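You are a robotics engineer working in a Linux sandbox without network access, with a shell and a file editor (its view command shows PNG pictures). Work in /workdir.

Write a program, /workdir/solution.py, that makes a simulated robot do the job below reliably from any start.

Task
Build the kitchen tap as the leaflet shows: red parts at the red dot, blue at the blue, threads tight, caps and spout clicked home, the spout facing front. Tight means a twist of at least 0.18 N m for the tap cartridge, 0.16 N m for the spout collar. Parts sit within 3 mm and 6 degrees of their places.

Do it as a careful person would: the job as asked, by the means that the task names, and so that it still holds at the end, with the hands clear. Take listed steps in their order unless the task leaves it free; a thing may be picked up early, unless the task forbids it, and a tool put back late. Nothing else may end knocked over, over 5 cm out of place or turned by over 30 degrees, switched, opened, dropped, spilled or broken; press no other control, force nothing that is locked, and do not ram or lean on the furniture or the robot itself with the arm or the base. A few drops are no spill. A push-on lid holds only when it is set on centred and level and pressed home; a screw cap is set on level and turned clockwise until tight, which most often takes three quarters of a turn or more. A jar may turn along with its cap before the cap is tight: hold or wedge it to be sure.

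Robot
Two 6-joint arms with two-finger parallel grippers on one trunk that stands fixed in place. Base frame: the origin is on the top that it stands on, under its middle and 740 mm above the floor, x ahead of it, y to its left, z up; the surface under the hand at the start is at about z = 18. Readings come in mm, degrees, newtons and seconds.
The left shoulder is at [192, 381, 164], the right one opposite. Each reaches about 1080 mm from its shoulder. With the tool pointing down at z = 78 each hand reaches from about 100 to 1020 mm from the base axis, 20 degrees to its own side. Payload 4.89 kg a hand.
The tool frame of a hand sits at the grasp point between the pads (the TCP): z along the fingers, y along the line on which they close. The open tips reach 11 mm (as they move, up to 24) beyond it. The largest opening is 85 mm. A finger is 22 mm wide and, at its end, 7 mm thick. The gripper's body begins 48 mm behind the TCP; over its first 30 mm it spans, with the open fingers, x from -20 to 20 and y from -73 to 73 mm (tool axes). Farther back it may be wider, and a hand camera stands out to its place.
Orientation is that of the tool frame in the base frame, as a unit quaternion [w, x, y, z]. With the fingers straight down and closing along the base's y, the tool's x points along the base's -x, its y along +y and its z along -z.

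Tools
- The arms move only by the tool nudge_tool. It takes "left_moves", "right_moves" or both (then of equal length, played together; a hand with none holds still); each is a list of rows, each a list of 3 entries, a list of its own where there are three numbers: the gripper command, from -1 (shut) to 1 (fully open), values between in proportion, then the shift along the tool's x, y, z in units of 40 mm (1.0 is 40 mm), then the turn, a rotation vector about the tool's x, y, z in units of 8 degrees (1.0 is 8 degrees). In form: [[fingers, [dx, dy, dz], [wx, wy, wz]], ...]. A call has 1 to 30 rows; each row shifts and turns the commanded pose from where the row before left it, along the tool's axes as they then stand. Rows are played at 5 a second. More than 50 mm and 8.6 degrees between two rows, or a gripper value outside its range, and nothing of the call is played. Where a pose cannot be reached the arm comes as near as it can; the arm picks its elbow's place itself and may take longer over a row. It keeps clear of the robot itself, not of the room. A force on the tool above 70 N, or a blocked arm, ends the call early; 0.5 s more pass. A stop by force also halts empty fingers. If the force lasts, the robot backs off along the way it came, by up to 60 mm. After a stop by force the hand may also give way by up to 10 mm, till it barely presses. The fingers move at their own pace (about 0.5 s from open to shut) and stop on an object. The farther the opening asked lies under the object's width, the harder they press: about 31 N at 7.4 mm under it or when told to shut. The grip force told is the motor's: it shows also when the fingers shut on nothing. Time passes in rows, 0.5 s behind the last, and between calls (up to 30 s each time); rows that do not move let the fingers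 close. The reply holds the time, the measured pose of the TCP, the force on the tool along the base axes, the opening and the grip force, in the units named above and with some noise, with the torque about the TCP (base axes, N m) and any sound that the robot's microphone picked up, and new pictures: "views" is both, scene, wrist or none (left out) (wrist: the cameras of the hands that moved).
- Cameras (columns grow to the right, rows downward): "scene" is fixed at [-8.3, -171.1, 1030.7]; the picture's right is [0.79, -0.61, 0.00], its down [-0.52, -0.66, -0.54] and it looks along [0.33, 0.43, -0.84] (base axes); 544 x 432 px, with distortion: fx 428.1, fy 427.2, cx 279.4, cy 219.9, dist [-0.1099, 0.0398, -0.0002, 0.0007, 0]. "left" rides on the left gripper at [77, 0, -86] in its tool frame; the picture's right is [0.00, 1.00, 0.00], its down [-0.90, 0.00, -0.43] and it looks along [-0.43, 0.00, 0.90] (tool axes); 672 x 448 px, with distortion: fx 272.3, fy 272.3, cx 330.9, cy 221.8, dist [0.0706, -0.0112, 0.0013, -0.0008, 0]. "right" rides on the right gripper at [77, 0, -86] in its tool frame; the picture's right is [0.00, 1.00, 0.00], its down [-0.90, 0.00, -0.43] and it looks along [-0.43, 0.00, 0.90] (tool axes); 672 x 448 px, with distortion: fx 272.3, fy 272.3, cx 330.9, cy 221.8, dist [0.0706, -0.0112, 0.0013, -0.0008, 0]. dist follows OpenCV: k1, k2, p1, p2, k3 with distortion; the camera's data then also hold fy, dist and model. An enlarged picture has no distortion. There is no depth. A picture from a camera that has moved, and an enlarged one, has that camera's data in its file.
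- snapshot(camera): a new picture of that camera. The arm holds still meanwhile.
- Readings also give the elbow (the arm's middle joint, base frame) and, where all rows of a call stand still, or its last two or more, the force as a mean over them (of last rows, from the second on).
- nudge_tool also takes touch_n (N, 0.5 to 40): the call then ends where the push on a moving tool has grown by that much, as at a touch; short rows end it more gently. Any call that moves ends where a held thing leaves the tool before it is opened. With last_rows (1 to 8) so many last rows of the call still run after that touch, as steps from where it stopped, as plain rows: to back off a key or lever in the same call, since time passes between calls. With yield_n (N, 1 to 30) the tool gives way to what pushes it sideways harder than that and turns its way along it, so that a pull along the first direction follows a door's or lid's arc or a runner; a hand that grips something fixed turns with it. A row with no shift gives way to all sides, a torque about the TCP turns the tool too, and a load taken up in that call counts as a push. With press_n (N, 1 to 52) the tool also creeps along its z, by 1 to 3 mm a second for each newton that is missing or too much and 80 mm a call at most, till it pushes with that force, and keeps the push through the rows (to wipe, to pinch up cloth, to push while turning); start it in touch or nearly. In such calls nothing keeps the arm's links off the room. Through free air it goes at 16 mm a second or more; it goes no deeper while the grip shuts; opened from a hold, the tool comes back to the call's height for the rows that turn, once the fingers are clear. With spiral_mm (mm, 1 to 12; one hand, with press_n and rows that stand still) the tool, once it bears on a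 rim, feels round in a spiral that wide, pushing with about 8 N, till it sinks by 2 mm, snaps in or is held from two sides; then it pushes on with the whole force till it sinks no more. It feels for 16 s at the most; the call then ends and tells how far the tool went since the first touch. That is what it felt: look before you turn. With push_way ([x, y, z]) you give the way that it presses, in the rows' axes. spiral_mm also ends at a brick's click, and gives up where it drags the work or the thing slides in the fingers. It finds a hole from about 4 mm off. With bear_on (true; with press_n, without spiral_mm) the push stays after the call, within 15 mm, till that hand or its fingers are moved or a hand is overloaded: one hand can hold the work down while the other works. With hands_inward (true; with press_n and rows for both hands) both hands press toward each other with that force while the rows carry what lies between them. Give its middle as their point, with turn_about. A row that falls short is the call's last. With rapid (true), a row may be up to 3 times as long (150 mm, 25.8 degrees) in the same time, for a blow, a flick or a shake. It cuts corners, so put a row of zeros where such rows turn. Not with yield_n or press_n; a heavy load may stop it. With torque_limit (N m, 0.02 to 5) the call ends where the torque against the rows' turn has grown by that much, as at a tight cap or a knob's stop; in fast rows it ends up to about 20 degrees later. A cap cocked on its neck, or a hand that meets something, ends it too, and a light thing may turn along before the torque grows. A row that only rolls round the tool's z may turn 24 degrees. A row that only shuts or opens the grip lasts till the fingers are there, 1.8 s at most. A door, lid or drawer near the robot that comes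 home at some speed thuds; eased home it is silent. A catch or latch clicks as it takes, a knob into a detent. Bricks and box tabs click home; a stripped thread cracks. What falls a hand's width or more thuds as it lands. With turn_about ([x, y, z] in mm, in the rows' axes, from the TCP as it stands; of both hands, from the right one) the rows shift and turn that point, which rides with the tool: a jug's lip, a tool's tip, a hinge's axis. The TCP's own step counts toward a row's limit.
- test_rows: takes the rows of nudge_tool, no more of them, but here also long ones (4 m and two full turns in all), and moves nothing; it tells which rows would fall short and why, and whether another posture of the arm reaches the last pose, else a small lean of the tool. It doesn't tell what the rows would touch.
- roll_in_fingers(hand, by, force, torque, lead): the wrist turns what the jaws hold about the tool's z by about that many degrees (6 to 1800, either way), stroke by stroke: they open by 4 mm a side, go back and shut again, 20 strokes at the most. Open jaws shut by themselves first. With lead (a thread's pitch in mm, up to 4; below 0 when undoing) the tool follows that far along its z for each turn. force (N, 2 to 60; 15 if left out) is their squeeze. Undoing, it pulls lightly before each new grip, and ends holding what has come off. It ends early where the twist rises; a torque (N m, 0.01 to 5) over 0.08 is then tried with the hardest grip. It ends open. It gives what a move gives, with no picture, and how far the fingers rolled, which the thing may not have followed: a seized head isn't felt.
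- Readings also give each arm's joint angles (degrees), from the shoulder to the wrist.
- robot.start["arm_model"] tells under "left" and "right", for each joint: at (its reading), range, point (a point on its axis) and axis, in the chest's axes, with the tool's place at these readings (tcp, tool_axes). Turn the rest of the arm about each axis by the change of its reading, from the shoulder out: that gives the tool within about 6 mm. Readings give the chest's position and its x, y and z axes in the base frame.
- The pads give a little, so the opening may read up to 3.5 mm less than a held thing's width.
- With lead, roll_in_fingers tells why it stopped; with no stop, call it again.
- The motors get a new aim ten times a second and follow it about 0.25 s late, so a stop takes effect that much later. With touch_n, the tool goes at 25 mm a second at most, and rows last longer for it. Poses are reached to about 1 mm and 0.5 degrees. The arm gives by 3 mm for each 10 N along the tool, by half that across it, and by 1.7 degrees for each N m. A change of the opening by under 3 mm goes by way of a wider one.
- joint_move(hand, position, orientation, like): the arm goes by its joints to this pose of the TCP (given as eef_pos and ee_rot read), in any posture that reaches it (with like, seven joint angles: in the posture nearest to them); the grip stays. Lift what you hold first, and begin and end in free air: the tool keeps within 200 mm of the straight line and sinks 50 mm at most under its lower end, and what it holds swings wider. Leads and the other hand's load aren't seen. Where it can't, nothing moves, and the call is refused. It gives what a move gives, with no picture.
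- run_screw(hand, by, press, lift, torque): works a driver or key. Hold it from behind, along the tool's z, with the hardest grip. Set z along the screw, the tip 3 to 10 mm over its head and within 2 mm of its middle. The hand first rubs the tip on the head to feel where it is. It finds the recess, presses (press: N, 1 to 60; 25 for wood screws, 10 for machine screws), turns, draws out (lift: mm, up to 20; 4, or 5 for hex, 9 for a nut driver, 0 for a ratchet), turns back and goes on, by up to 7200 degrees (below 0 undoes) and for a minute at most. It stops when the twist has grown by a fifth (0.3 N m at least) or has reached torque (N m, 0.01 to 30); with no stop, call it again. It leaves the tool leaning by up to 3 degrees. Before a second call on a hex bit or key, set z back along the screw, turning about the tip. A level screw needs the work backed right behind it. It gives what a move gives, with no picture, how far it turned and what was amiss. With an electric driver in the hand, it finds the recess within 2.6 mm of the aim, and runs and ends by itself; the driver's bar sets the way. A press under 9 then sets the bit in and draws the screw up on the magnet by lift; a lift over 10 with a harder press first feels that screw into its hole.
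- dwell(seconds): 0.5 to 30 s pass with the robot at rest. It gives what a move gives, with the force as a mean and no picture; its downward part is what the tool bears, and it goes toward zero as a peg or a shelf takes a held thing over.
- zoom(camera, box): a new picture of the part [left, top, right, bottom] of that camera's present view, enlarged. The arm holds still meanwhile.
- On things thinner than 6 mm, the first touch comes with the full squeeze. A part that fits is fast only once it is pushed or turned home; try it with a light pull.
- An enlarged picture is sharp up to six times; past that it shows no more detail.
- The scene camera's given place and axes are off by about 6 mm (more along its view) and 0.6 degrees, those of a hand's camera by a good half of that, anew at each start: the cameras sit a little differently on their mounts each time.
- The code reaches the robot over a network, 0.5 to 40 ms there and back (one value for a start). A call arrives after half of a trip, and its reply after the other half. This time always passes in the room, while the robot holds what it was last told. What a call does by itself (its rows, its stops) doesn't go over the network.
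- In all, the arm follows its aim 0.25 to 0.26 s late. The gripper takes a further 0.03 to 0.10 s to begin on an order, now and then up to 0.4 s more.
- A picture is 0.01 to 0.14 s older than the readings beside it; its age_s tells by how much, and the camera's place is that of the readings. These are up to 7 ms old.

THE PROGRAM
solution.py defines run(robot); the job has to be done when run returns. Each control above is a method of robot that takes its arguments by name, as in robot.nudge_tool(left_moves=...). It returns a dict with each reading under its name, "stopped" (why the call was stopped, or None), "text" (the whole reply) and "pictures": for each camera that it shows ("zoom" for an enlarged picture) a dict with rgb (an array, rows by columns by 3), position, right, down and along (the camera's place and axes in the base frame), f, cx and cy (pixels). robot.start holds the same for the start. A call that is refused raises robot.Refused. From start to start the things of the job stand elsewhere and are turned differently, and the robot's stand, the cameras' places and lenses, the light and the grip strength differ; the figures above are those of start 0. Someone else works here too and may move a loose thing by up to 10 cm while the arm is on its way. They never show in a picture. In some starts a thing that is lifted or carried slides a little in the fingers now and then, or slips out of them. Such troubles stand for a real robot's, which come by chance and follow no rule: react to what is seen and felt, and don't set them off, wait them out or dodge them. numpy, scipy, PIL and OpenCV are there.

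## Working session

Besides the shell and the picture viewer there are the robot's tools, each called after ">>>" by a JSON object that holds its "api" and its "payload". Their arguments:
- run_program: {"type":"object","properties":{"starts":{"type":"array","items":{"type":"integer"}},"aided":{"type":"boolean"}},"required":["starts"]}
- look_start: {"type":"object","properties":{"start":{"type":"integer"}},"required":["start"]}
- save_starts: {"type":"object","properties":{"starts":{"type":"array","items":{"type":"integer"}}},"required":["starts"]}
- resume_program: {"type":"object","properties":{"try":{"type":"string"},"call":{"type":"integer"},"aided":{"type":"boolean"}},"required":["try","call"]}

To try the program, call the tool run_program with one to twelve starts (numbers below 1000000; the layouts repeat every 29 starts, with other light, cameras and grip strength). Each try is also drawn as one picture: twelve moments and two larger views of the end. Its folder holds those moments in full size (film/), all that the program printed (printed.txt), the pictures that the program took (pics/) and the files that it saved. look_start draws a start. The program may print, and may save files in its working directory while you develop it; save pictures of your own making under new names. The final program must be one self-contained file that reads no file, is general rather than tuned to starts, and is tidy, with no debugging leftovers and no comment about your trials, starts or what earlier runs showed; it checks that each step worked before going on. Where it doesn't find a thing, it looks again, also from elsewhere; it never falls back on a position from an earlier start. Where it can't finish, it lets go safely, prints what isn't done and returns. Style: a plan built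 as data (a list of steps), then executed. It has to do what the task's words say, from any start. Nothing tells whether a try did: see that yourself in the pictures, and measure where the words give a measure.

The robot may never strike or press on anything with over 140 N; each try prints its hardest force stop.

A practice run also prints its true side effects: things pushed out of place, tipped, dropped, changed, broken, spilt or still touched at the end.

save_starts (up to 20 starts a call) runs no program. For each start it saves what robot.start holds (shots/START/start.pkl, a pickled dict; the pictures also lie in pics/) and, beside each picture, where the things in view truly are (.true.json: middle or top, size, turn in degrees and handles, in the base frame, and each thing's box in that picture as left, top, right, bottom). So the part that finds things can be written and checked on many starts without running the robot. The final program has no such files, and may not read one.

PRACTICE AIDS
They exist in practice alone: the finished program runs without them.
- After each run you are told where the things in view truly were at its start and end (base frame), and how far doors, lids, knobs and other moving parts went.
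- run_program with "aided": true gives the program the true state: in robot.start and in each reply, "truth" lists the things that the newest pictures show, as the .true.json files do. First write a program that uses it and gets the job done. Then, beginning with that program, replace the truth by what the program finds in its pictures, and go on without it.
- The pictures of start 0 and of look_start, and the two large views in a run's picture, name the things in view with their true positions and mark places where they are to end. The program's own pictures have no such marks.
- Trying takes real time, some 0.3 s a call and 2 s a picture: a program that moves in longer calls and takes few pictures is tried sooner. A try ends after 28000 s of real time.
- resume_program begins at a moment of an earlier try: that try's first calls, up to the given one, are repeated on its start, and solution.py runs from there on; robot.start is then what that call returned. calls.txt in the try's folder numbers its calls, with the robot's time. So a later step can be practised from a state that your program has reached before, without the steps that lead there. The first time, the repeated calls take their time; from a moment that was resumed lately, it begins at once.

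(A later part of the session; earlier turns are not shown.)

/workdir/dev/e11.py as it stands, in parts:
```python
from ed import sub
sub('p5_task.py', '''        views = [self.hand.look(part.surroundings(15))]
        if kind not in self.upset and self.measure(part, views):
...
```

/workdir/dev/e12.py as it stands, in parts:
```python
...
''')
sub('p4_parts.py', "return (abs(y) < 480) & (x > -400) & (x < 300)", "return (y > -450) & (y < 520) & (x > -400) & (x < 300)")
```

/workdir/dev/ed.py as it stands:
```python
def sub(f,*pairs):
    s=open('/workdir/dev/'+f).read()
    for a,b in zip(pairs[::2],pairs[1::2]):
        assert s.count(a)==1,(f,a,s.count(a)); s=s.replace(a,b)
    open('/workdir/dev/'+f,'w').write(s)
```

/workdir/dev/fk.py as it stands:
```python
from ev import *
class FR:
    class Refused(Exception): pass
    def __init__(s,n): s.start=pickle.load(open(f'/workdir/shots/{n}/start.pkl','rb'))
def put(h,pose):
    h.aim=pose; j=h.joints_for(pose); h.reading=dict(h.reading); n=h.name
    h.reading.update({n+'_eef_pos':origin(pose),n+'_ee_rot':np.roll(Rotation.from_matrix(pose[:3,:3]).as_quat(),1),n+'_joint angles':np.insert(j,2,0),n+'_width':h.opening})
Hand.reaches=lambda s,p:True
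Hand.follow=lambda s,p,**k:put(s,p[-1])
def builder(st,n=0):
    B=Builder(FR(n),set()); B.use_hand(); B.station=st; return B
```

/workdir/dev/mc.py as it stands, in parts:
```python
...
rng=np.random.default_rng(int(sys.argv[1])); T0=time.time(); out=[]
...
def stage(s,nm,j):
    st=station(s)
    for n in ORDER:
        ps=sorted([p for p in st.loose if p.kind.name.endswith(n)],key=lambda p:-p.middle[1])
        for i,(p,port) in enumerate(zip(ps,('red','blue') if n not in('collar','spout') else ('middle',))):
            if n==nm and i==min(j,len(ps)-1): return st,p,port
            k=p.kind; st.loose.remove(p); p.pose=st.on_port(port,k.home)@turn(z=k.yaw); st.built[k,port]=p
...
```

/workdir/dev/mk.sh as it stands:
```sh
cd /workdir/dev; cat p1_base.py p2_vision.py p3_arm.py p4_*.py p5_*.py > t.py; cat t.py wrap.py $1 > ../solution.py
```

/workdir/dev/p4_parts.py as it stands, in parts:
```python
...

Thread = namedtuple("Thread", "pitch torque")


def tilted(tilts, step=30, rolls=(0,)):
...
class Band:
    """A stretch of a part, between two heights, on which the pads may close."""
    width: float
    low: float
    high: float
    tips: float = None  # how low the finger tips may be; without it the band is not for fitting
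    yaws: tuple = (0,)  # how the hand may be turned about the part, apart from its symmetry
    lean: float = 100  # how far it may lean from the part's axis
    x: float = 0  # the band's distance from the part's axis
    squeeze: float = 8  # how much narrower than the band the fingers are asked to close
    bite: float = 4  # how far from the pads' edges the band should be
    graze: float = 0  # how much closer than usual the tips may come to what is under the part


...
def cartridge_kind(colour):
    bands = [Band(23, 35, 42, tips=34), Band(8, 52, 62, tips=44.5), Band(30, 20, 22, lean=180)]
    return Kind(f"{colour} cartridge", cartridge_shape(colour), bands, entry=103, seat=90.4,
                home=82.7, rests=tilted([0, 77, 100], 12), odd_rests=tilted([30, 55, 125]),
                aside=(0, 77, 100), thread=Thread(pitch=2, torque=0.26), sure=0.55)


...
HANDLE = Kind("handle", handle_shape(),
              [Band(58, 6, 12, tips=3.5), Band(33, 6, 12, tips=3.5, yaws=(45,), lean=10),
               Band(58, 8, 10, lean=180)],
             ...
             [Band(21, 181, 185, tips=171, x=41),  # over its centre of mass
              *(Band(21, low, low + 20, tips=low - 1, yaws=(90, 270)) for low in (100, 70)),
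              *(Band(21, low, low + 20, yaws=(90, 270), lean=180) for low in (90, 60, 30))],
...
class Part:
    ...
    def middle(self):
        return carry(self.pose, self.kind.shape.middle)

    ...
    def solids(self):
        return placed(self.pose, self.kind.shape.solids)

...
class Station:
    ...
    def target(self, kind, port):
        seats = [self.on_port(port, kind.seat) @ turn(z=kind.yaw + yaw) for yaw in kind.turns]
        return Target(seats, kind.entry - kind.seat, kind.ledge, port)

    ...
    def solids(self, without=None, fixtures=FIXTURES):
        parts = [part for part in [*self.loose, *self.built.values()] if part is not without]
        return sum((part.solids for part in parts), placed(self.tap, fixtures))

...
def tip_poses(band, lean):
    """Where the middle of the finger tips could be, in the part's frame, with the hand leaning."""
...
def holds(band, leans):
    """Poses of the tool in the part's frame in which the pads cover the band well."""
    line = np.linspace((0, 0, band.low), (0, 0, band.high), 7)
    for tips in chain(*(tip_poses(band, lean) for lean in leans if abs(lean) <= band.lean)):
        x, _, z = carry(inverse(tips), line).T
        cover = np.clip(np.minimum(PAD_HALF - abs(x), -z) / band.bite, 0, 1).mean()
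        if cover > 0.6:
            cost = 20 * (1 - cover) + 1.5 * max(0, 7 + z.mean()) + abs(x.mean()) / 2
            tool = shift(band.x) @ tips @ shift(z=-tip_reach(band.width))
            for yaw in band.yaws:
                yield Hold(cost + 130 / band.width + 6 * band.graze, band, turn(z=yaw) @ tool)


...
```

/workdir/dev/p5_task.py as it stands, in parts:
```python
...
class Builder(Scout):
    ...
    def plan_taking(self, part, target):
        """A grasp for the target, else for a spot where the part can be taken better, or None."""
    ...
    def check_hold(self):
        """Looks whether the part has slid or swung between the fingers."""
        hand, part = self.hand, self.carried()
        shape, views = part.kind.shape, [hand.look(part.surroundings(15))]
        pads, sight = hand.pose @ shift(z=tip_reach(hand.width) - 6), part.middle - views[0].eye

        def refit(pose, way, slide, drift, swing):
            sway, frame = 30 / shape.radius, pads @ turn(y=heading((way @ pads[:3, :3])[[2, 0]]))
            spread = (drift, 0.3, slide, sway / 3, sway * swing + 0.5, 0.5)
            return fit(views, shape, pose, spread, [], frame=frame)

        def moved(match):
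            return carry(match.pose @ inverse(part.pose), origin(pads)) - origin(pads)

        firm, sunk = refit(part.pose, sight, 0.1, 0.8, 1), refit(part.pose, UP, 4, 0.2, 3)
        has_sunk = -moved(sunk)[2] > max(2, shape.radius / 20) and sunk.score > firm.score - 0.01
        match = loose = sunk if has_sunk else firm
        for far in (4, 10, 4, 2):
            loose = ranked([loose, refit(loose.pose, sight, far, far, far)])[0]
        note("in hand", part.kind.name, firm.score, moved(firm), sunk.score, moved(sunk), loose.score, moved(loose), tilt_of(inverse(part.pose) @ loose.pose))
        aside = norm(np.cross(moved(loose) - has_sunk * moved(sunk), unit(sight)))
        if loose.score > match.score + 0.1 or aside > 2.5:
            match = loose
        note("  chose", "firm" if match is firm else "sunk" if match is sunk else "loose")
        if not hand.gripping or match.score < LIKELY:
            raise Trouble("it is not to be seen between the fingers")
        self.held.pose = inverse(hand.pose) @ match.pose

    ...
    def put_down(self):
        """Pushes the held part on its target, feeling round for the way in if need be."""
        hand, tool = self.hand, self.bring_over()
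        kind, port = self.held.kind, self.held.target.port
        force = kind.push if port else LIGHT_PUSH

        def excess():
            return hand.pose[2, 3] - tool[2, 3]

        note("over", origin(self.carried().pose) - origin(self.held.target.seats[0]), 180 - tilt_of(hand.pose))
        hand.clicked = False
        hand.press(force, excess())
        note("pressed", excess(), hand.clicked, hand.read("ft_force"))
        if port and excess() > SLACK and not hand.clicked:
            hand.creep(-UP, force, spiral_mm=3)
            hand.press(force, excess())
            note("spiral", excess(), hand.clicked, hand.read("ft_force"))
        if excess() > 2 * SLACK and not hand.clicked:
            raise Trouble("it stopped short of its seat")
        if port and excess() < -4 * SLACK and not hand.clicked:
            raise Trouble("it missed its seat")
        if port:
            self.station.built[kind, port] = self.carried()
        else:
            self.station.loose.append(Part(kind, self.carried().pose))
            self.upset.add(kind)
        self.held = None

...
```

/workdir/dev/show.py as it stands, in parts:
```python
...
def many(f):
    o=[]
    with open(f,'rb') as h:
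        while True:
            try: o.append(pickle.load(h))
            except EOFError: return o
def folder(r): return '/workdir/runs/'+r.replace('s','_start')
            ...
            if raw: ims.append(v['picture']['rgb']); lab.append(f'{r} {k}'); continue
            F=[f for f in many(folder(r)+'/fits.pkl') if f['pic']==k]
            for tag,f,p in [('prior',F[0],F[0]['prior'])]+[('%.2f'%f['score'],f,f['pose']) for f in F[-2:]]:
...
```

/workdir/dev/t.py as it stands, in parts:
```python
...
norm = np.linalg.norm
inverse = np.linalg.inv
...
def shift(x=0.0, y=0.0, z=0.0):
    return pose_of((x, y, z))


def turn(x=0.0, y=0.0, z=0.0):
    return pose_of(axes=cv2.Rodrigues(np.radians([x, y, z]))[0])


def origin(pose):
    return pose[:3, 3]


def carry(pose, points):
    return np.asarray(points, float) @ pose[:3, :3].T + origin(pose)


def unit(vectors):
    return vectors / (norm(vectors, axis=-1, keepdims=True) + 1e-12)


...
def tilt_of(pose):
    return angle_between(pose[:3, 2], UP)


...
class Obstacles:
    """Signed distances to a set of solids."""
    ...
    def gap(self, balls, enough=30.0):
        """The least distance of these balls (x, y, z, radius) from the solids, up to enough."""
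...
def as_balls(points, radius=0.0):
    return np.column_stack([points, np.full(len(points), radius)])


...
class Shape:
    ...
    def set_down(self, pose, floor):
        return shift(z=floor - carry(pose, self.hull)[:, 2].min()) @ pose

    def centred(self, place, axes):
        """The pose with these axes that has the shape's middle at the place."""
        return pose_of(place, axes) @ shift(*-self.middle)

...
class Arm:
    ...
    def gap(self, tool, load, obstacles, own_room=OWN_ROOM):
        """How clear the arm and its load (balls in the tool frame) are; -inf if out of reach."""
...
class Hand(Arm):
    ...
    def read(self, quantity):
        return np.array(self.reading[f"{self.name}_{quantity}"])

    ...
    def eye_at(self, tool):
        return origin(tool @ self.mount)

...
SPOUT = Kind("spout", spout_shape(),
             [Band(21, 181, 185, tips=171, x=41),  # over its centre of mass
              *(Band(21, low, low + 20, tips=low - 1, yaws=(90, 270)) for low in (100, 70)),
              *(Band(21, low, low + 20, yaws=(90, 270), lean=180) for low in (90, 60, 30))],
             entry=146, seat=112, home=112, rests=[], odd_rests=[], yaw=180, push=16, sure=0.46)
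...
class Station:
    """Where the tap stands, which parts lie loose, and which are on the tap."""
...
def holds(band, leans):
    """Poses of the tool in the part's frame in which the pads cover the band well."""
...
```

>>> {"api": "run_program", "payload": {"starts": [93,97,20,13,88,26]}}

```text
start 93: the program ran to its end; ended at 263 s after 105 calls; force stops 0; side effects: none; picture: runs/029_start93/film.png
truly, at the start (base frame, mm): fibre washer middle [233.0, 435.0, 37.0], turned -90.0 degrees; valve shroud middle [451.0, 244.0, 39.0], turned 14.0 degrees; cross handle middle [387.0, 430.0, 34.0], turned -147.0 degrees; fibre washer middle [233.0, 45.0, 37.0], turned -90.0 degrees; valve shroud middle [323.0, 52.0, 39.0], turned -42.0 degrees; cross handle middle [233.0, 195.0, 34.0], turned -45.0 degrees; tap cartridge middle [136.0, 176.0, 38.0], turned -12.0 degrees; index cap middle [253.0, 469.0, 34.0], turned 50.0 degrees; tap cartridge middle [174.0, 345.0, 38.0], turned 151.0 degrees; index cap middle [264.0, 110.0, 34.0], turned -88.0 degrees; spout collar middle [270.0, 332.0, 35.0], turned 96.0 degrees; tap spout middle [506.0, -11.0, 119.0], turned 50.0 degrees; leg tube middle [383.0, -95.0, 58.0], turned -90.0 degrees; leg tube middle [458.0, -95.0, 58.0], turned -90.0 degrees; leg tube middle [308.0, -95.0, 58.0], turned -90.0 degrees; orange t-shirt middle [170.0, 755.0, 19.0], its own corners (two of the hem, then the upper outer ends) [[242.0, 801.0, 2.0], [261.0, 790.0, 2.0], [208.0, 705.0, 1.0], [234.0, 707.0, 2.0]], the middle of its top edge [75.0, 744.0, 21.0], 23% lying open
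truly, at the end (base frame, mm): fibre washer middle [233.0, 435.0, 37.0], turned -90.0 degrees; valve shroud middle [451.0, 244.0, 39.0], turned 14.0 degrees; cross handle middle [387.0, 430.0, 34.0], turned -147.0 degrees; fibre washer middle [233.0, 45.0, 37.0], turned -90.0 degrees; valve shroud middle [323.0, 52.0, 39.0], turned -42.0 degrees; cross handle middle [233.0, 195.0, 34.0], turned -45.0 degrees; tap cartridge middle [136.0, 176.0, 38.0], turned -12.0 degrees; index cap middle [253.0, 469.0, 34.0], turned 50.0 degrees; tap cartridge middle [174.0, 345.0, 38.0], turned 151.0 degrees; index cap middle [264.0, 110.0, 34.0], turned -88.0 degrees; spout collar middle [348.0, 240.0, 103.0], turned 95.0 degrees; tap spout middle [289.0, 240.0, 195.0], turned -90.0 degrees
The tap is built.
clock 262.9 calls 105 pics 23 cpu 17

start 97: the program ran to its end; ended at 272 s after 111 calls; force stops 0; side effects: none; picture: runs/029_start97/film.png
truly, at the start (base frame, mm): fibre washer middle [233.0, 635.0, 37.0], turned -90.0 degrees; valve shroud middle [461.0, 395.0, 39.0], turned 158.0 degrees; cross handle middle [446.0, 641.0, 37.0], turned -83.0 degrees; fibre washer middle [233.0, 245.0, 37.0], turned -90.0 degrees; valve shroud middle [454.0, 329.0, 39.0], turned 21.0 degrees; cross handle middle [233.0, 395.0, 34.0], turned -45.0 degrees; tap cartridge middle [241.0, 762.0, 12.0], turned 170.0 degrees; index cap middle [250.0, 545.0, 34.0], turned 25.0 degrees; tap cartridge middle [155.0, 210.0, 38.0], turned -26.0 degrees; index cap middle [326.0, 248.0, 34.0], turned -169.0 degrees; spout collar middle [246.0, 485.0, 35.0], turned -87.0 degrees; tap spout middle [506.0, 189.0, 119.0], turned 50.0 degrees; leg tube middle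 [383.0, 105.0, 58.0], turned -90.0 degrees; leg tube middle [458.0, 105.0, 58.0], turned -90.0 degrees; leg tube middle [308.0, 105.0, 58.0], turned -90.0 degrees; orange t-shirt middle [171.0, 955.0, 19.0], its own corners (two of the hem, then the upper outer ends) [[242.0, 1001.0, 2.0], [261.0, 990.0, 2.0], [208.0, 905.0, 1.0], [234.0, 907.0, 2.0]], the middle of its top edge [75.0, 944.0, 21.0], 23% lying open
truly, at the end (base frame, mm): fibre washer middle [233.0, 635.0, 37.0], turned -90.0 degrees; valve shroud middle [461.0, 395.0, 39.0], turned 158.0 degrees; cross handle middle [446.0, 641.0, 37.0], turned -83.0 degrees; fibre washer middle [233.0, 245.0, 37.0], turned -90.0 degrees; valve shroud middle [454.0, 329.0, 39.0], turned 21.0 degrees; cross handle middle [233.0, 395.0, 34.0], turned -45.0 degrees; tap cartridge middle [241.0, 762.0, 12.0], turned 170.0 degrees; index cap middle [250.0, 545.0, 34.0], turned 25.0 degrees; tap cartridge middle [155.0, 210.0, 38.0], turned -26.0 degrees; index cap middle [326.0, 248.0, 34.0], turned -169.0 degrees; spout collar middle [348.0, 440.0, 103.0], turned -87.0 degrees; tap spout middle [289.0, 440.0, 195.0], turned -90.0 degrees
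The tap is built.
clock 271.7 calls 111 pics 23 cpu 18

start 20: the program ran to its end; ended at 285 s after 114 calls; force stops 0; side effects: none; picture: runs/029_start20/film.png
truly, at the start (base frame, mm): fibre washer middle [233.0, 385.0, 37.0], turned -90.0 degrees; valve shroud middle [439.0, 267.0, 39.0], turned 72.0 degrees; cross handle middle [431.0, 151.0, 34.0], turned -42.0 degrees; fibre washer middle [233.0, -5.0, 37.0], turned -90.0 degrees; valve shroud middle [438.0, 75.0, 39.0], turned -1.0 degrees; cross handle middle [237.0, 128.0, 34.0], turned -65.0 degrees; tap cartridge middle [322.0, 468.0, 38.0], turned 5.0 degrees; index cap middle [247.0, 307.0, 34.0], turned 135.0 degrees; tap cartridge middle [362.0, -95.0, 18.0], turned 173.0 degrees; index cap middle [237.0, 30.0, 34.0], turned -167.0 degrees; spout collar middle [369.0, 379.0, 35.0], turned -107.0 degrees; tap spout middle [506.0, -61.0, 119.0], turned 50.0 degrees; tap leaflet middle [612.0, 215.0, 133.0], turned -90.0 degrees; leg tube middle [458.0, -145.0, 58.0], turned -90.0 degrees; leg tube middle [383.0, -145.0, 58.0], turned -90.0 degrees; leg tube middle [308.0, -145.0, 58.0], turned -90.0 degrees
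truly, at the end (base frame, mm): fibre washer middle [233.0, 385.0, 37.0], turned -90.0 degrees; valve shroud middle [439.0, 267.0, 39.0], turned 72.0 degrees; cross handle middle [431.0, 151.0, 34.0], turned -42.0 degrees; fibre washer middle [233.0, -5.0, 37.0], turned -90.0 degrees; valve shroud middle [438.0, 75.0, 39.0], turned -1.0 degrees; cross handle middle [237.0, 128.0, 34.0], turned -65.0 degrees; tap cartridge middle [322.0, 468.0, 38.0], turned 5.0 degrees; index cap middle [247.0, 307.0, 34.0], turned 135.0 degrees; tap cartridge middle [362.0, -95.0, 18.0], turned 173.0 degrees; index cap middle [237.0, 30.0, 34.0], turned -167.0 degrees; spout collar middle [348.0, 190.0, 103.0], turned -104.0 degrees; tap spout middle [289.0, 190.0, 195.0], turned -90.0 degrees
Attempt 1 to fit the spout at the middle port: it stopped short of its seat
The tap is built.
clock 285.0 calls 114 pics 24 cpu 18

start 13: the program ran to its end; ended at 279 s after 113 calls; force stops 0; side effects: none; picture: runs/029_start13/film.png
truly, at the start (base frame, mm): fibre washer middle [233.0, 635.0, 37.0], turned -90.0 degrees; valve shroud middle [449.0, 482.0, 39.0], turned 31.0 degrees; cross handle middle [444.0, 582.0, 34.0], turned -54.0 degrees; fibre washer middle [233.0, 245.0, 37.0], turned -90.0 degrees; valve shroud middle [443.0, 352.0, 39.0], turned -151.0 degrees; cross handle middle [218.0, 387.0, 34.0], turned -42.0 degrees; tap cartridge middle [208.0, 698.0, 38.0], turned -39.0 degrees; index cap middle [241.0, 583.0, 34.0], turned -102.0 degrees; tap cartridge middle [176.0, 521.0, 38.0], turned 18.0 degrees; index cap middle [229.0, 302.0, 38.0], turned -55.0 degrees; spout collar middle [242.0, 496.0, 35.0], turned -98.0 degrees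; tap spout middle [506.0, 189.0, 119.0], turned 50.0 degrees; leg tube middle [458.0, 105.0, 58.0], turned -90.0 degrees; leg tube middle [383.0, 105.0, 58.0], turned -90.0 degrees; leg socket middle [458.0, 25.0, 24.0], turned -90.0 degrees; leg tube middle [308.0, 105.0, 58.0], turned -90.0 degrees
truly, at the end (base frame, mm): fibre washer middle [233.0, 635.0, 37.0], turned -90.0 degrees; valve shroud middle [449.0, 482.0, 39.0], turned 31.0 degrees; cross handle middle [444.0, 582.0, 34.0], turned -54.0 degrees; fibre washer middle [233.0, 245.0, 37.0], turned -90.0 degrees; valve shroud middle [443.0, 352.0, 39.0], turned -151.0 degrees; cross handle middle [218.0, 387.0, 34.0], turned -42.0 degrees; tap cartridge middle [208.0, 698.0, 38.0], turned -39.0 degrees; index cap middle [241.0, 583.0, 34.0], turned -102.0 degrees; tap cartridge middle [176.0, 521.0, 38.0], turned 18.0 degrees; index cap middle [229.0, 302.0, 38.0], turned -55.0 degrees; spout collar middle [348.0, 440.0, 103.0], turned 90.0 degrees; tap spout middle [289.0, 440.0, 195.0], turned -90.0 degrees
The tap is built.
clock 278.9 calls 113 pics 23 cpu 18

start 88: the program ran to its end; ended at 266 s after 105 calls; force stops 0; side effects: none; picture: runs/029_start88/film.png
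truly, at the start (base frame, mm): fibre washer middle [233.0, 635.0, 37.0], turned -90.0 degrees; valve shroud middle [433.0, 301.0, 39.0], turned 43.0 degrees; cross handle middle [430.0, 635.0, 34.0], turned -67.0 degrees; fibre washer middle [233.0, 245.0, 37.0], turned -90.0 degrees; valve shroud middle [443.0, 544.0, 39.0], turned 49.0 degrees; cross handle middle [222.0, 362.0, 34.0], turned -47.0 degrees; tap cartridge middle [123.0, 642.0, 12.0], turned -87.0 degrees; index cap middle [262.0, 489.0, 34.0], turned 74.0 degrees; tap cartridge middle [393.0, 159.0, 38.0], turned 124.0 degrees; index cap middle [242.0, 284.0, 34.0], turned -32.0 degrees; spout collar middle [452.0, 378.0, 35.0], turned 62.0 degrees; tap spout middle [506.0, 189.0, 119.0], turned 50.0 degrees; leg tube middle [458.0, 105.0, 58.0], turned -90.0 degrees; leg tube middle [383.0, 105.0, 58.0], turned -90.0 degrees; leg socket middle [458.0, 25.0, 24.0], turned -90.0 degrees; leg tube middle [308.0, 105.0, 58.0], turned -90.0 degrees
truly, at the end (base frame, mm): fibre washer middle [233.0, 635.0, 37.0], turned -90.0 degrees; valve shroud middle [433.0, 301.0, 39.0], turned 43.0 degrees; cross handle middle [430.0, 635.0, 34.0], turned -67.0 degrees; fibre washer middle [233.0, 245.0, 37.0], turned -90.0 degrees; valve shroud middle [443.0, 544.0, 39.0], turned 49.0 degrees; cross handle middle [222.0, 362.0, 34.0], turned -47.0 degrees; tap cartridge middle [123.0, 642.0, 12.0], turned -87.0 degrees; index cap middle [262.0, 489.0, 34.0], turned 74.0 degrees; tap cartridge middle [393.0, 159.0, 38.0], turned 124.0 degrees; index cap middle [242.0, 284.0, 34.0], turned -32.0 degrees; spout collar middle [348.0, 440.0, 103.0], turned 68.0 degrees; tap spout middle [289.0, 440.0, 195.0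], turned -90.0 degrees
The tap is built.
clock 266.5 calls 105 pics 23 cpu 17

start 26: the program ran to its end; ended at 262 s after 105 calls; force stops 0; side effects: none; picture: runs/029_start26/film.png
truly, at the start (base frame, mm): fibre washer middle [233.0, 435.0, 37.0], turned -90.0 degrees; valve shroud middle [445.0, 351.0, 39.0], turned 40.0 degrees; cross handle middle [403.0, 444.0, 34.0], turned -154.0 degrees; fibre washer middle [233.0, 45.0, 37.0], turned -90.0 degrees; valve shroud middle [373.0, 55.0, 39.0], turned -45.0 degrees; cross handle middle [233.0, 195.0, 34.0], turned -45.0 degrees; tap cartridge middle [176.0, 282.0, 38.0], turned -143.0 degrees; index cap middle [244.0, 294.0, 34.0], turned -65.0 degrees; tap cartridge middle [323.0, -50.0, 18.0], turned 141.0 degrees; index cap middle [291.0, 83.0, 34.0], turned -92.0 degrees; spout collar middle [463.0, 150.0, 35.0], turned 71.0 degrees; tap spout middle [506.0, -11.0, 119.0], turned 50.0 degrees; leg tube middle [383.0, -95.0, 58.0], turned -90.0 degrees; leg tube middle [309.0, -95.0, 58.0], turned -103.0 degrees; leg tube middle [458.0, -95.0, 58.0], turned -90.0 degrees; leg tube middle [233.0, -95.0, 58.0], turned -90.0 degrees
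truly, at the end (base frame, mm): fibre washer middle [233.0, 435.0, 37.0], turned -90.0 degrees; valve shroud middle [445.0, 351.0, 39.0], turned 40.0 degrees; cross handle middle [403.0, 444.0, 34.0], turned -154.0 degrees; fibre washer middle [233.0, 45.0, 37.0], turned -90.0 degrees; valve shroud middle [373.0, 55.0, 39.0], turned -45.0 degrees; cross handle middle [233.0, 195.0, 34.0], turned -45.0 degrees; tap cartridge middle [176.0, 282.0, 38.0], turned -143.0 degrees; index cap middle [244.0, 294.0, 34.0], turned -65.0 degrees; tap cartridge middle [323.0, -50.0, 18.0], turned 141.0 degrees; index cap middle [291.0, 83.0, 34.0], turned -92.0 degrees; spout collar middle [348.0, 240.0, 103.0], turned 78.0 degrees; tap spout middle [289.0, 239.0, 195.0], turned -90.0 degrees
The tap is built.
clock 262.0 calls 105 pics 23 cpu 18
```

```bash
cd /workdir/dev; sh mk.sh; for d in ../runs/029_*; do echo $d; sed -n '/fit the spout/,$p' $d/log.txt | grep -v "from\|chose\|measure" | cut -c1-150; done
```

```text
../runs/029_start13
81 218 p17 == fit the spout at the middle port
84 225 p18 grasp 13.31 21 34.00 2.30 0.00 True
87 229 p19 grasp 11.30 21 34.00 2.30 0.00 True
94 238 p19 closed 20.70 21 [0.43,0.43,0.24] [-0.6,0.0,-0.2] 37.3
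99 249 p20 in hand spout 0.69 [-0.58,0.07,0.25] 0.69 [-0.12,0.12,0.41] 0.69 [-0.5,0.06,0.19] 0.71
101 251 p20 over [0.03,0.14,37.44] 0.51
102 256 p20 ['heard: snap']
103 258 p20 pressed -0.17 True [3.7,-1.4,13.7]
111 268 p22 examine spout 0.67 [0.26,0.58,-1.24] [0.19,0.14,0.06]
111 268 p22 == take the hand away
../runs/029_start20
73 191 p17 == fit the spout at the middle port
76 196 p18 grasp 13.19 21 34.00 2.30 0.00 True
79 201 p19 grasp 11.19 21 34.00 2.30 0.00 True
86 210 p19 closed 21.10 21 [0.39,0.25,0.35] [0.3,0.2,-0.3] 34.1
90 218 p20 in hand spout 0.63 [1.89,-0.38,-0.96] 0.63 [-0.0,-0.36,-1.64] 0.66 [1.08,-0.36,-1.59] 3.05
92 221 p20 over [0.76,0.1,36.81] 1.73
94 231 p20 pressed 30.47 False [-2.6,0.0,13.2]
96 252 p20 spiral 29.77 False [-3.8,-1.2,13.0]
96 252 p20 TROUBLE it stopped short of its seat
96 252 p20 == fit the spout at the middle port
100 255 p21 in hand spout 0.69 [0.0,-0.06,0.02] 0.69 [-0.0,-0.06,0.03] 0.69 [0.0,-0.06,0.02] 1.44
102 258 p21 over [-0.65,0.83,37.14] 3.45
103 263 p21 ['heard: snap']
104 265 p21 pressed 0.31 True [4.0,-1.7,13.6]
112 274 p23 examine spout 0.72 [-0.72,0.46,-0.24] [0.19,0.3,0.29]
112 274 p23 == take the hand away
../runs/029_start26
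73 198 p17 == fit the spout at the middle port
76 204 p18 grasp 13.42 21 34.00 2.30 0.00 True
79 209 p19 grasp 11.42 21 34.00 2.30 0.00 True
86 218 p19 closed 20.80 21 [-0.06,0.42,-0.17] [-1.3,-0.4,0.3] 38.4
90 226 p20 in hand spout 0.71 [-0.67,-0.16,0.33] 0.71 [-0.09,-0.16,0.18] 0.71 [-0.67,-0.16,0.33] 0.31
92 229 p20 over [0.65,0.17,37.24] 0.46
93 234 p20 ['heard: snap']
94 236 p20 pressed -0.17 True [0.3,-2.2,15.6]
103 251 p22 examine spout 0.69 [-0.22,0.07,-0.71] [0.04,0.11,0.4]
103 251 p22 == take the hand away
../runs/029_start88
73 205 p17 == fit the spout at the middle port
76 211 p18 grasp 13.30 21 34.00 2.30 0.00 True
79 216 p19 grasp 11.30 21 34.00 2.30 0.00 True
86 224 p19 closed 20.70 21 [-0.16,0.09,-0.2] [-1.0,0.0,0.1] 33.0
91 236 p20 in hand spout 0.67 [0.37,0.12,-0.17] 0.68 [-0.08,0.06,-0.45] 0.68 [0.39,0.12,-0.15] 0.63
93 238 p20 over [-0.37,-0.86,36.91] 0.57
94 243 p20 ['heard: snap']
95 245 p20 pressed -0.87 True [0.4,2.4,15.0]
103 255 p22 examine spout 0.66 [0.13,0.58,-1.13] [0.17,-0.22,0.13]
103 255 p22 == take the hand away
../runs/029_start93
73 199 p17 == fit the spout at the middle port
76 205 p18 grasp 13.42 21 34.00 2.30 0.00 True
79 209 p19 grasp 11.42 21 34.00 2.30 0.00 True
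86 218 p19 closed 20.90 21 [0.1,0.55,-0.06] [1.1,0.5,0.3] 22.6
90 226 p20 in hand spout 0.70 [-1.16,-0.13,0.58] 0.68 [-0.05,-0.01,0.58] 0.70 [-1.66,-0.14,1.32] 0.16
92 229 p20 over [-0.17,-0.03,37.01] 0.16
93 234 p20 ['heard: snap']
94 236 p20 pressed 0.07 True [-4.4,0.9,15.4]
103 252 p22 examine spout 0.70 [-0.16,0.89,-0.73] [0.25,0.08,0.05]
103 252 p22 == take the hand away
../runs/029_start97
79 212 p17 == fit the spout at the middle port
82 218 p18 grasp 13.29 21 34.00 2.30 0.00 True
85 222 p19 grasp 11.29 21 34.00 2.30 0.00 True
92 230 p19 closed 20.80 21 [-0.15,-0.14,0.15] [-0.4,0.8,-0.2] 16.6
97 242 p20 in hand spout 0.67 [-0.78,-0.07,0.38] 0.68 [-0.05,-0.05,1.38] 0.69 [-0.4,0.0,1.72] 0.45
99 244 p20 over [-0.58,-0.09,37.19] 0.23
100 250 p20 ['heard: snap']
101 251 p20 pressed -2.12 True [1.3,-3.2,13.0]
109 260 p22 examine spout 0.66 [-0.26,0.79,-1.37] [0.38,0.04,0.3]
109 260 p22 == take the hand away
```

```bash
cd /workdir/dev; grep -h -A1 "in hand.*cartridge" ../runs/026_*/log.txt | grep -v '^--' | paste - - | awk '{print $8,$9,$10,$12,$13,$14,$NF}'; grep -c TROUBLE ../runs/026_*/log.txt; grep -h TROUBLE ../runs/026_*/log.txt | cut -d' ' -f5-14 | sort | uniq -c
```

```text
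0.79 [0.19,-0.23,0.1] 0.75 0.79 [0.35,-0.23,-0.32] 0.82 firm
0.76 [0.1,-0.29,0.21] 0.75 0.77 [0.05,-0.36,0.18] 0.72 firm
0.77 [0.34,-0.16,0.24] 0.77 0.77 [0.34,-0.16,0.24] 0.68 firm
0.76 [-1.1,0.71,-0.98] 0.80 0.80 [-0.39,0.11,-2.29] 0.38 sunk
0.76 [0.11,0.01,0.15] 0.76 0.78 [0.56,0.14,-0.15] 0.38 firm
0.83 [-0.04,-0.1,0.11] 0.83 0.85 [-0.43,0.34,0.71] 0.66 firm
0.83 [-0.38,-0.21,-0.31] 0.82 0.83 [-0.04,0.15,-0.92] 0.75 firm
0.74 [-0.06,-1.1,0.88] 0.68 0.76 [-0.06,-1.97,-0.16] 1.23 firm
0.77 [-0.03,-0.01,0.0] 0.77 0.79 [0.56,0.2,-0.72] 0.53 firm
0.74 [-0.02,-0.11,0.15] 0.71 0.77 [-0.49,-1.52,-0.81] 0.70 firm
0.80 [-0.12,-0.05,-0.11] 0.79 0.80 [-0.25,-0.15,-0.01] 0.23 firm
0.71 [-0.07,0.0,-0.1] 0.69 0.75 [-0.43,-1.57,-0.99] 1.06 firm
0.81 [-0.2,-0.03,-0.1] 0.80 0.81 [-0.33,-0.09,0.1] 0.30 firm
0.80 [0.06,0.23,0.04] 0.80 0.81 [-0.28,0.15,0.45] 0.26 firm
0.77 [0.29,0.46,0.03] 0.76 0.77 [0.34,0.43,-0.19] 0.12 firm
0.83 [-0.07,0.26,0.06] 0.80 0.83 [-0.07,0.26,0.06] 0.50 firm
0.75 [0.29,0.13,0.36] 0.74 0.76 [1.19,0.35,-0.24] 0.19 firm
0.77 [-0.16,-0.13,-0.13] 0.74 0.77 [-0.16,-0.13,-0.13] 0.44 firm
0.76 [-0.32,-0.34,-0.04] 0.74 0.76 [-0.32,-0.34,-0.04] 0.35 firm
0.61 [0.98,-0.41,0.19] 0.55 0.64 [1.01,-1.05,-0.28] 1.65 firm
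0.76 [0.13,-0.46,-0.03] 0.75 0.78 [0.8,-0.33,-1.06] 0.35 firm
0.74 [0.02,-0.06,0.01] 0.72 0.74 [-0.39,-0.91,-0.82] 0.27 firm
0.58 [-1.23,1.21,-0.83] 0.76 0.77 [1.14,-0.91,-11.28] 0.38 sunk
0.79 [-0.02,0.06,0.0] 0.77 0.80 [0.67,-0.31,-1.4] 0.41 firm
0.80 [0.26,-0.08,0.23] 0.78 0.80 [0.26,-0.08,0.23] 0.51 firm
0.81 [0.07,-0.08,0.07] 0.78 0.81 [0.07,-0.08,0.07] 0.67 firm
../runs/026_start103/log.txt:0
../runs/026_start108/log.txt:1
../runs/026_start112/log.txt:0
../runs/026_start115/log.txt:1
../runs/026_start88/log.txt:5
../runs/026_start89/log.txt:0
../runs/026_start93/log.txt:7
../runs/026_start95/log.txt:0
../runs/026_start96/log.txt:0
../runs/026_start97/log.txt:5
../runs/026_start98/log.txt:0
../runs/026_start99/log.txt:1
      1 it is no longer where it was
      1 it is not to be seen between the fingers
      3 it stopped 12 mm short of its seat
      6 no spout is to be seen
      1 stopped in row 11 (left hand): the force on the
      1 stopped in row 2 (left hand): the held thing left
      1 stopped in row 4 (left hand): the held thing left
      1 stopped in row 7 (left hand): the held thing left
      1 stopped in row 8 (left hand): the held thing left
      3 the fingers did not close on it
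      1 there is no way to take it
```

```bash
cd /workdir/dev; export OMP_NUM_THREADS=1; cat mc.py | head -40; python3 - <<'EOF'
from fk import *
B=builder(Station(shift(348,240)))
b=SPOUT.bands[1]
for lean in range(-90,91,15):
    h=sorted(holds(b,[lean]),key=lambda h:h.cost)
    if h: print(lean,B.hand.eye_at(h[0].tool))
EOF
```

```text
from ev4 import *
rng=np.random.default_rng(int(sys.argv[1])); T0=time.time(); out=[]
ORDER=('washer','cartridge','shroud','handle','cap','collar','spout')
TILTS=dict(washer=[0],cartridge=[77,100],shroud=[0,0,90,180],handle=[0,0,0,180],cap=[0,0,90,180],collar=[0,0,0,90,180])
def stage(s,nm,j):
    st=station(s)
    for n in ORDER:
        ps=sorted([p for p in st.loose if p.kind.name.endswith(n)],key=lambda p:-p.middle[1])
        for i,(p,port) in enumerate(zip(ps,('red','blue') if n not in('collar','spout') else ('middle',))):
            if n==nm and i==min(j,len(ps)-1): return st,p,port
            k=p.kind; st.loose.remove(p); p.pose=st.on_port(port,k.home)@turn(z=k.yaw); st.built[k,port]=p
def solve(st,p,port):
    B=builder(st); tg=st.target(p.kind,port)
    try: g=B.plan_taking(p,tg); return 'ok' if g.target is tg else 'aside%d'%round(tilt_of(g.target.seats[0]))
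    except Trouble: return 'NONE'
if __name__=='__main__':
  while time.time()-T0<float(sys.argv[2]):
    s,nm,j=rng.integers(29),ORDER[rng.integers(6)],rng.integers(2); st,p,port=stage(s,nm,j); k=p.kind; tilt=rng.choice(TILTS[nm]); m0=p.middle
    for _ in range(200):
        c=m0+(origin(st.on_port(port,0))-m0)*rng.uniform(0,.7)+np.r_[rng.normal(size=2)*35,0]
        fl=[f for f in FLOORS if abs(Obstacles(placed(st.tap,SUPPORTS)).distances(np.array([[*c[:2],f+2]])).min()-2)<.01]
        if not fl: continue
        p.pose=k.shape.set_down(k.shape.centred(c,turn(z=rng.uniform(0,360))@turn(y=tilt)),fl[0])
        if Obstacles(st.solids(p)).gap(as_balls(np.vstack([p.hull,p.middle])))>-.1: break
    else: continue
    t0=time.time(); r=solve(st,p,port); out.append((s,nm,j,p.pose,tilt,r))
    if r!='ok' and not (tilt==180 and r=='aside'): print(s,nm,port,tilt,r,carry(inverse(st.tap),p.middle).round(),'floor',fl[0],'r',round(norm((p.middle-ARM.base)[:2])),'yaw',round(heading(p.pose[:3,2])),round(time.time()-t0),'s',flush=True)
    pickle.dump(out,open(f'mc{sys.argv[1]}.pkl','wb'))
-90 [  -0.3  -104.25   33.03]
-75 [  -0.3  -119.53   64.07]
-60 [  -0.3  -127.33   97.49]
-45 [  -0.3  -126.31  131.01]
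-30 [  -0.3  -117.76  162.35]
-15 [  -0.3  -101.52  189.38]
0 [ -0.3  -76.97 210.25]
15 [ -0.3  -47.18 229.22]
30 [ -0.3  -15.56 239.33]
45 [ -0.3   17.46 239.87]
60 [ -0.3   50.35 230.81]
75 [ -0.3   79.69 212.77]
90 [ -0.3  104.25 186.97]
```

```bash
cd /workdir/dev; export OMP_NUM_THREADS=1; cat > e13.py <<'EOF'
from ed import sub
s=open('p4_parts.py').read()
s=s.replace("lean=180","leans=ANY_LEAN").replace("lean=30","leans=(-30, 30)").replace("lean=10)","leans=(-10, 10))")
open('p4_parts.py','w').write(s)
sub('p4_parts.py', "    lean: float = 100  # how far it may lean from the part's axis\n", "    leans: tuple = (-100, 100)  # how far it may lean from the part's axis\n",
'Thread = namedtuple("Thread", "pitch torque")\n','Thread = namedtuple("Thread", "pitch torque")\nANY_LEAN = (-180, 180)\n',
"*(Band(21, low, low + 20, tips=low - 1, yaws=(90, 270)) for low in (100, 70)),", "*(Band(21, low, low + 20, tips=low - 1, yaws=(90, 270), leans=(-100, 20))\n                for low in (100, 70)),",
"    for tips in chain(*(tip_poses(band, lean) for lean in leans if abs(lean) <= band.lean)):", "    least, most = band.leans\n    for tips in chain(*(tip_poses(band, lean) for lean in leans if least <= lean <= most)):")
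sub('p5_task.py', '''        def moved(match):
            return carry(match.pose @ inverse(part.pose), origin(pads)) - origin(pads)
''','''        def moved(match, place=origin(pads)):
            return carry(match.pose @ inverse(part.pose), place) - place
''',"aside = norm(np.cross(moved(loose) - has_sunk * moved(sunk), unit(sight)))\n        if loose.score > match.score + 0.1 or aside > 2.5:",
"strayed = moved(loose, origin(part.pose)) - has_sunk * moved(sunk)\n        if loose.score > match.score + 0.1 or norm(np.cross(strayed, unit(sight))) > 2.5:",
"spiral_mm=3)","spiral_mm=round(1.5 * kind.shape.leeway))")
EOF
python3 e13.py; sh mk.sh; cat > sp4.py <<'EOF'
from mc import *
from show import many,folder
import dataclasses
P=[(93%29,[f for f in many(folder('028s93')+'/fits.pkl') if f['pic']==19][-1]['pose']),(97%29,[f for f in many(folder('027s97')+'/fits.pkl') if f['pic']==12][-1]['pose'])]
for s in (0,1,7):
    st,p,port=stage(s,'spout',0)
    for i in range(4):
        while True:
            pose=SPOUT.shape.set_down(SPOUT.shape.centred(carry(st.tap,(rng.uniform(-150,130),rng.uniform(-260,260),0)),turn(z=rng.uniform(0,360))@turn(y=90)@turn(z=rng.choice([90,270]))),26)
            if Obstacles(st.solids(p)).gap(as_balls(carry(pose,SPOUT.shape.hull)))>-1: break
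        P.append((s,pose))
if sys.argv[2]=='old': SPOUT.bands[1:3]=[dataclasses.replace(b,leans=(-100,100)) for b in SPOUT.bands[1:3]]
for s,pose in P:
    st,p,port=stage(s,'spout',0); p.pose=pose; B=builder(st); tg=st.target(SPOUT,port); t0=time.time(); g=B.plan_taking(p,tg)
    print(s,p.middle.round(),g and '%.0f low%d tilt%.0f %s %d eye%s'%(g.cost,g.band.low,180-tilt_of(g.tool),g.target is tg,len(g.target.seats),B.hand.eye_at(inverse(pose)@g.tool).round()),round(time.time()-t0),flush=True)
EOF
(timeout 500 python3 sp4.py 0 old > o1.txt & timeout 500 python3 sp4.py 0 new > o2.txt; wait); paste o1.txt o2.txt
```

```text
6 [370. 228.  81.] 35 low100 tilt27 True 1 eye[  0.  -5. 241.] 1	6 [370. 228.  81.] 36 low100 tilt27 True 1 eye[  -0. -123.  142.] 0
10 [340. 440.  72.] 30 low181 tilt0 True 1 eye[-86.   0. 201.] 0	10 [340. 440.  72.] 30 low181 tilt0 True 1 eye[-86.   0. 201.] 0
0 [199. 426.  40.] 49 low70 tilt50 True 1 eye[  -0. -125.  112.] 1	0 [199. 426.  40.] 49 low70 tilt50 True 1 eye[  -0. -125.  112.] 0
0 [402.  71.  40.] 56 low100 tilt20 True 1 eye[  0. 125.  75.] 1	0 [402.  71.  40.] 56 low100 tilt20 True 1 eye[  0. 125.  75.] 0
0 [305. 499.  40.] 45 low100 tilt40 True 1 eye[  -0. -127.  120.] 1	0 [305. 499.  40.] 45 low100 tilt40 True 1 eye[  -0. -127.  120.] 0
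0 [324. 394.  40.] 66 low100 tilt30 True 1 eye[  0. -52. 231.] 1	0 [324. 394.  40.] 72 low90 tilt30 False 5 eye[  0. -54. 215.] 3
1 [374. 662.  40.] 45 low100 tilt40 True 1 eye[  0. 127. 120.] 1	1 [374. 662.  40.] 45 low100 tilt40 True 1 eye[  0. 127. 120.] 1
1 [423. 660.  40.] 49 low100 tilt30 True 1 eye[  0. 129.  97.] 1	1 [423. 660.  40.] 49 low100 tilt30 True 1 eye[  0. 129.  97.] 0
1 [217. 359.  40.] 25 low90 tilt20 False 1 eye[ -0. -72.  -8.] 2	1 [217. 359.  40.] 25 low90 tilt20 False 1 eye[ -0. -72.  -8.] 2
1 [373. 679.  40.] 55 low70 tilt20 True 1 eye[  0. -72. 190.] 1	1 [373. 679.  40.] 57 low100 tilt20 True 1 eye[  -0. -125.   75.] 0
7 [312. 403.  40.] 57 low100 tilt30 True 1 eye[  0. 130.  97.] 0	7 [312. 403.  40.] 57 low100 tilt30 True 1 eye[  0. 130.  97.] 0
7 [440. -39.  40.] 70 low100 tilt20 True 1 eye[  0. 127.  75.] 0	7 [440. -39.  40.] 70 low100 tilt20 True 1 eye[  0. 127.  75.] 0
7 [309. 403.  40.] 17 low30 tilt0 False 1 eye[ -0. 104. 117.] 2	7 [309. 403.  40.] 17 low30 tilt0 False 1 eye[ -0. 104. 117.] 2
7 [234. -32.  40.] 63 low100 tilt20 True 1 eye[  -0. -125.   75.] 0	7 [234. -32.  40.] 63 low100 tilt20 True 1 eye[  -0. -125.   75.] 1
```

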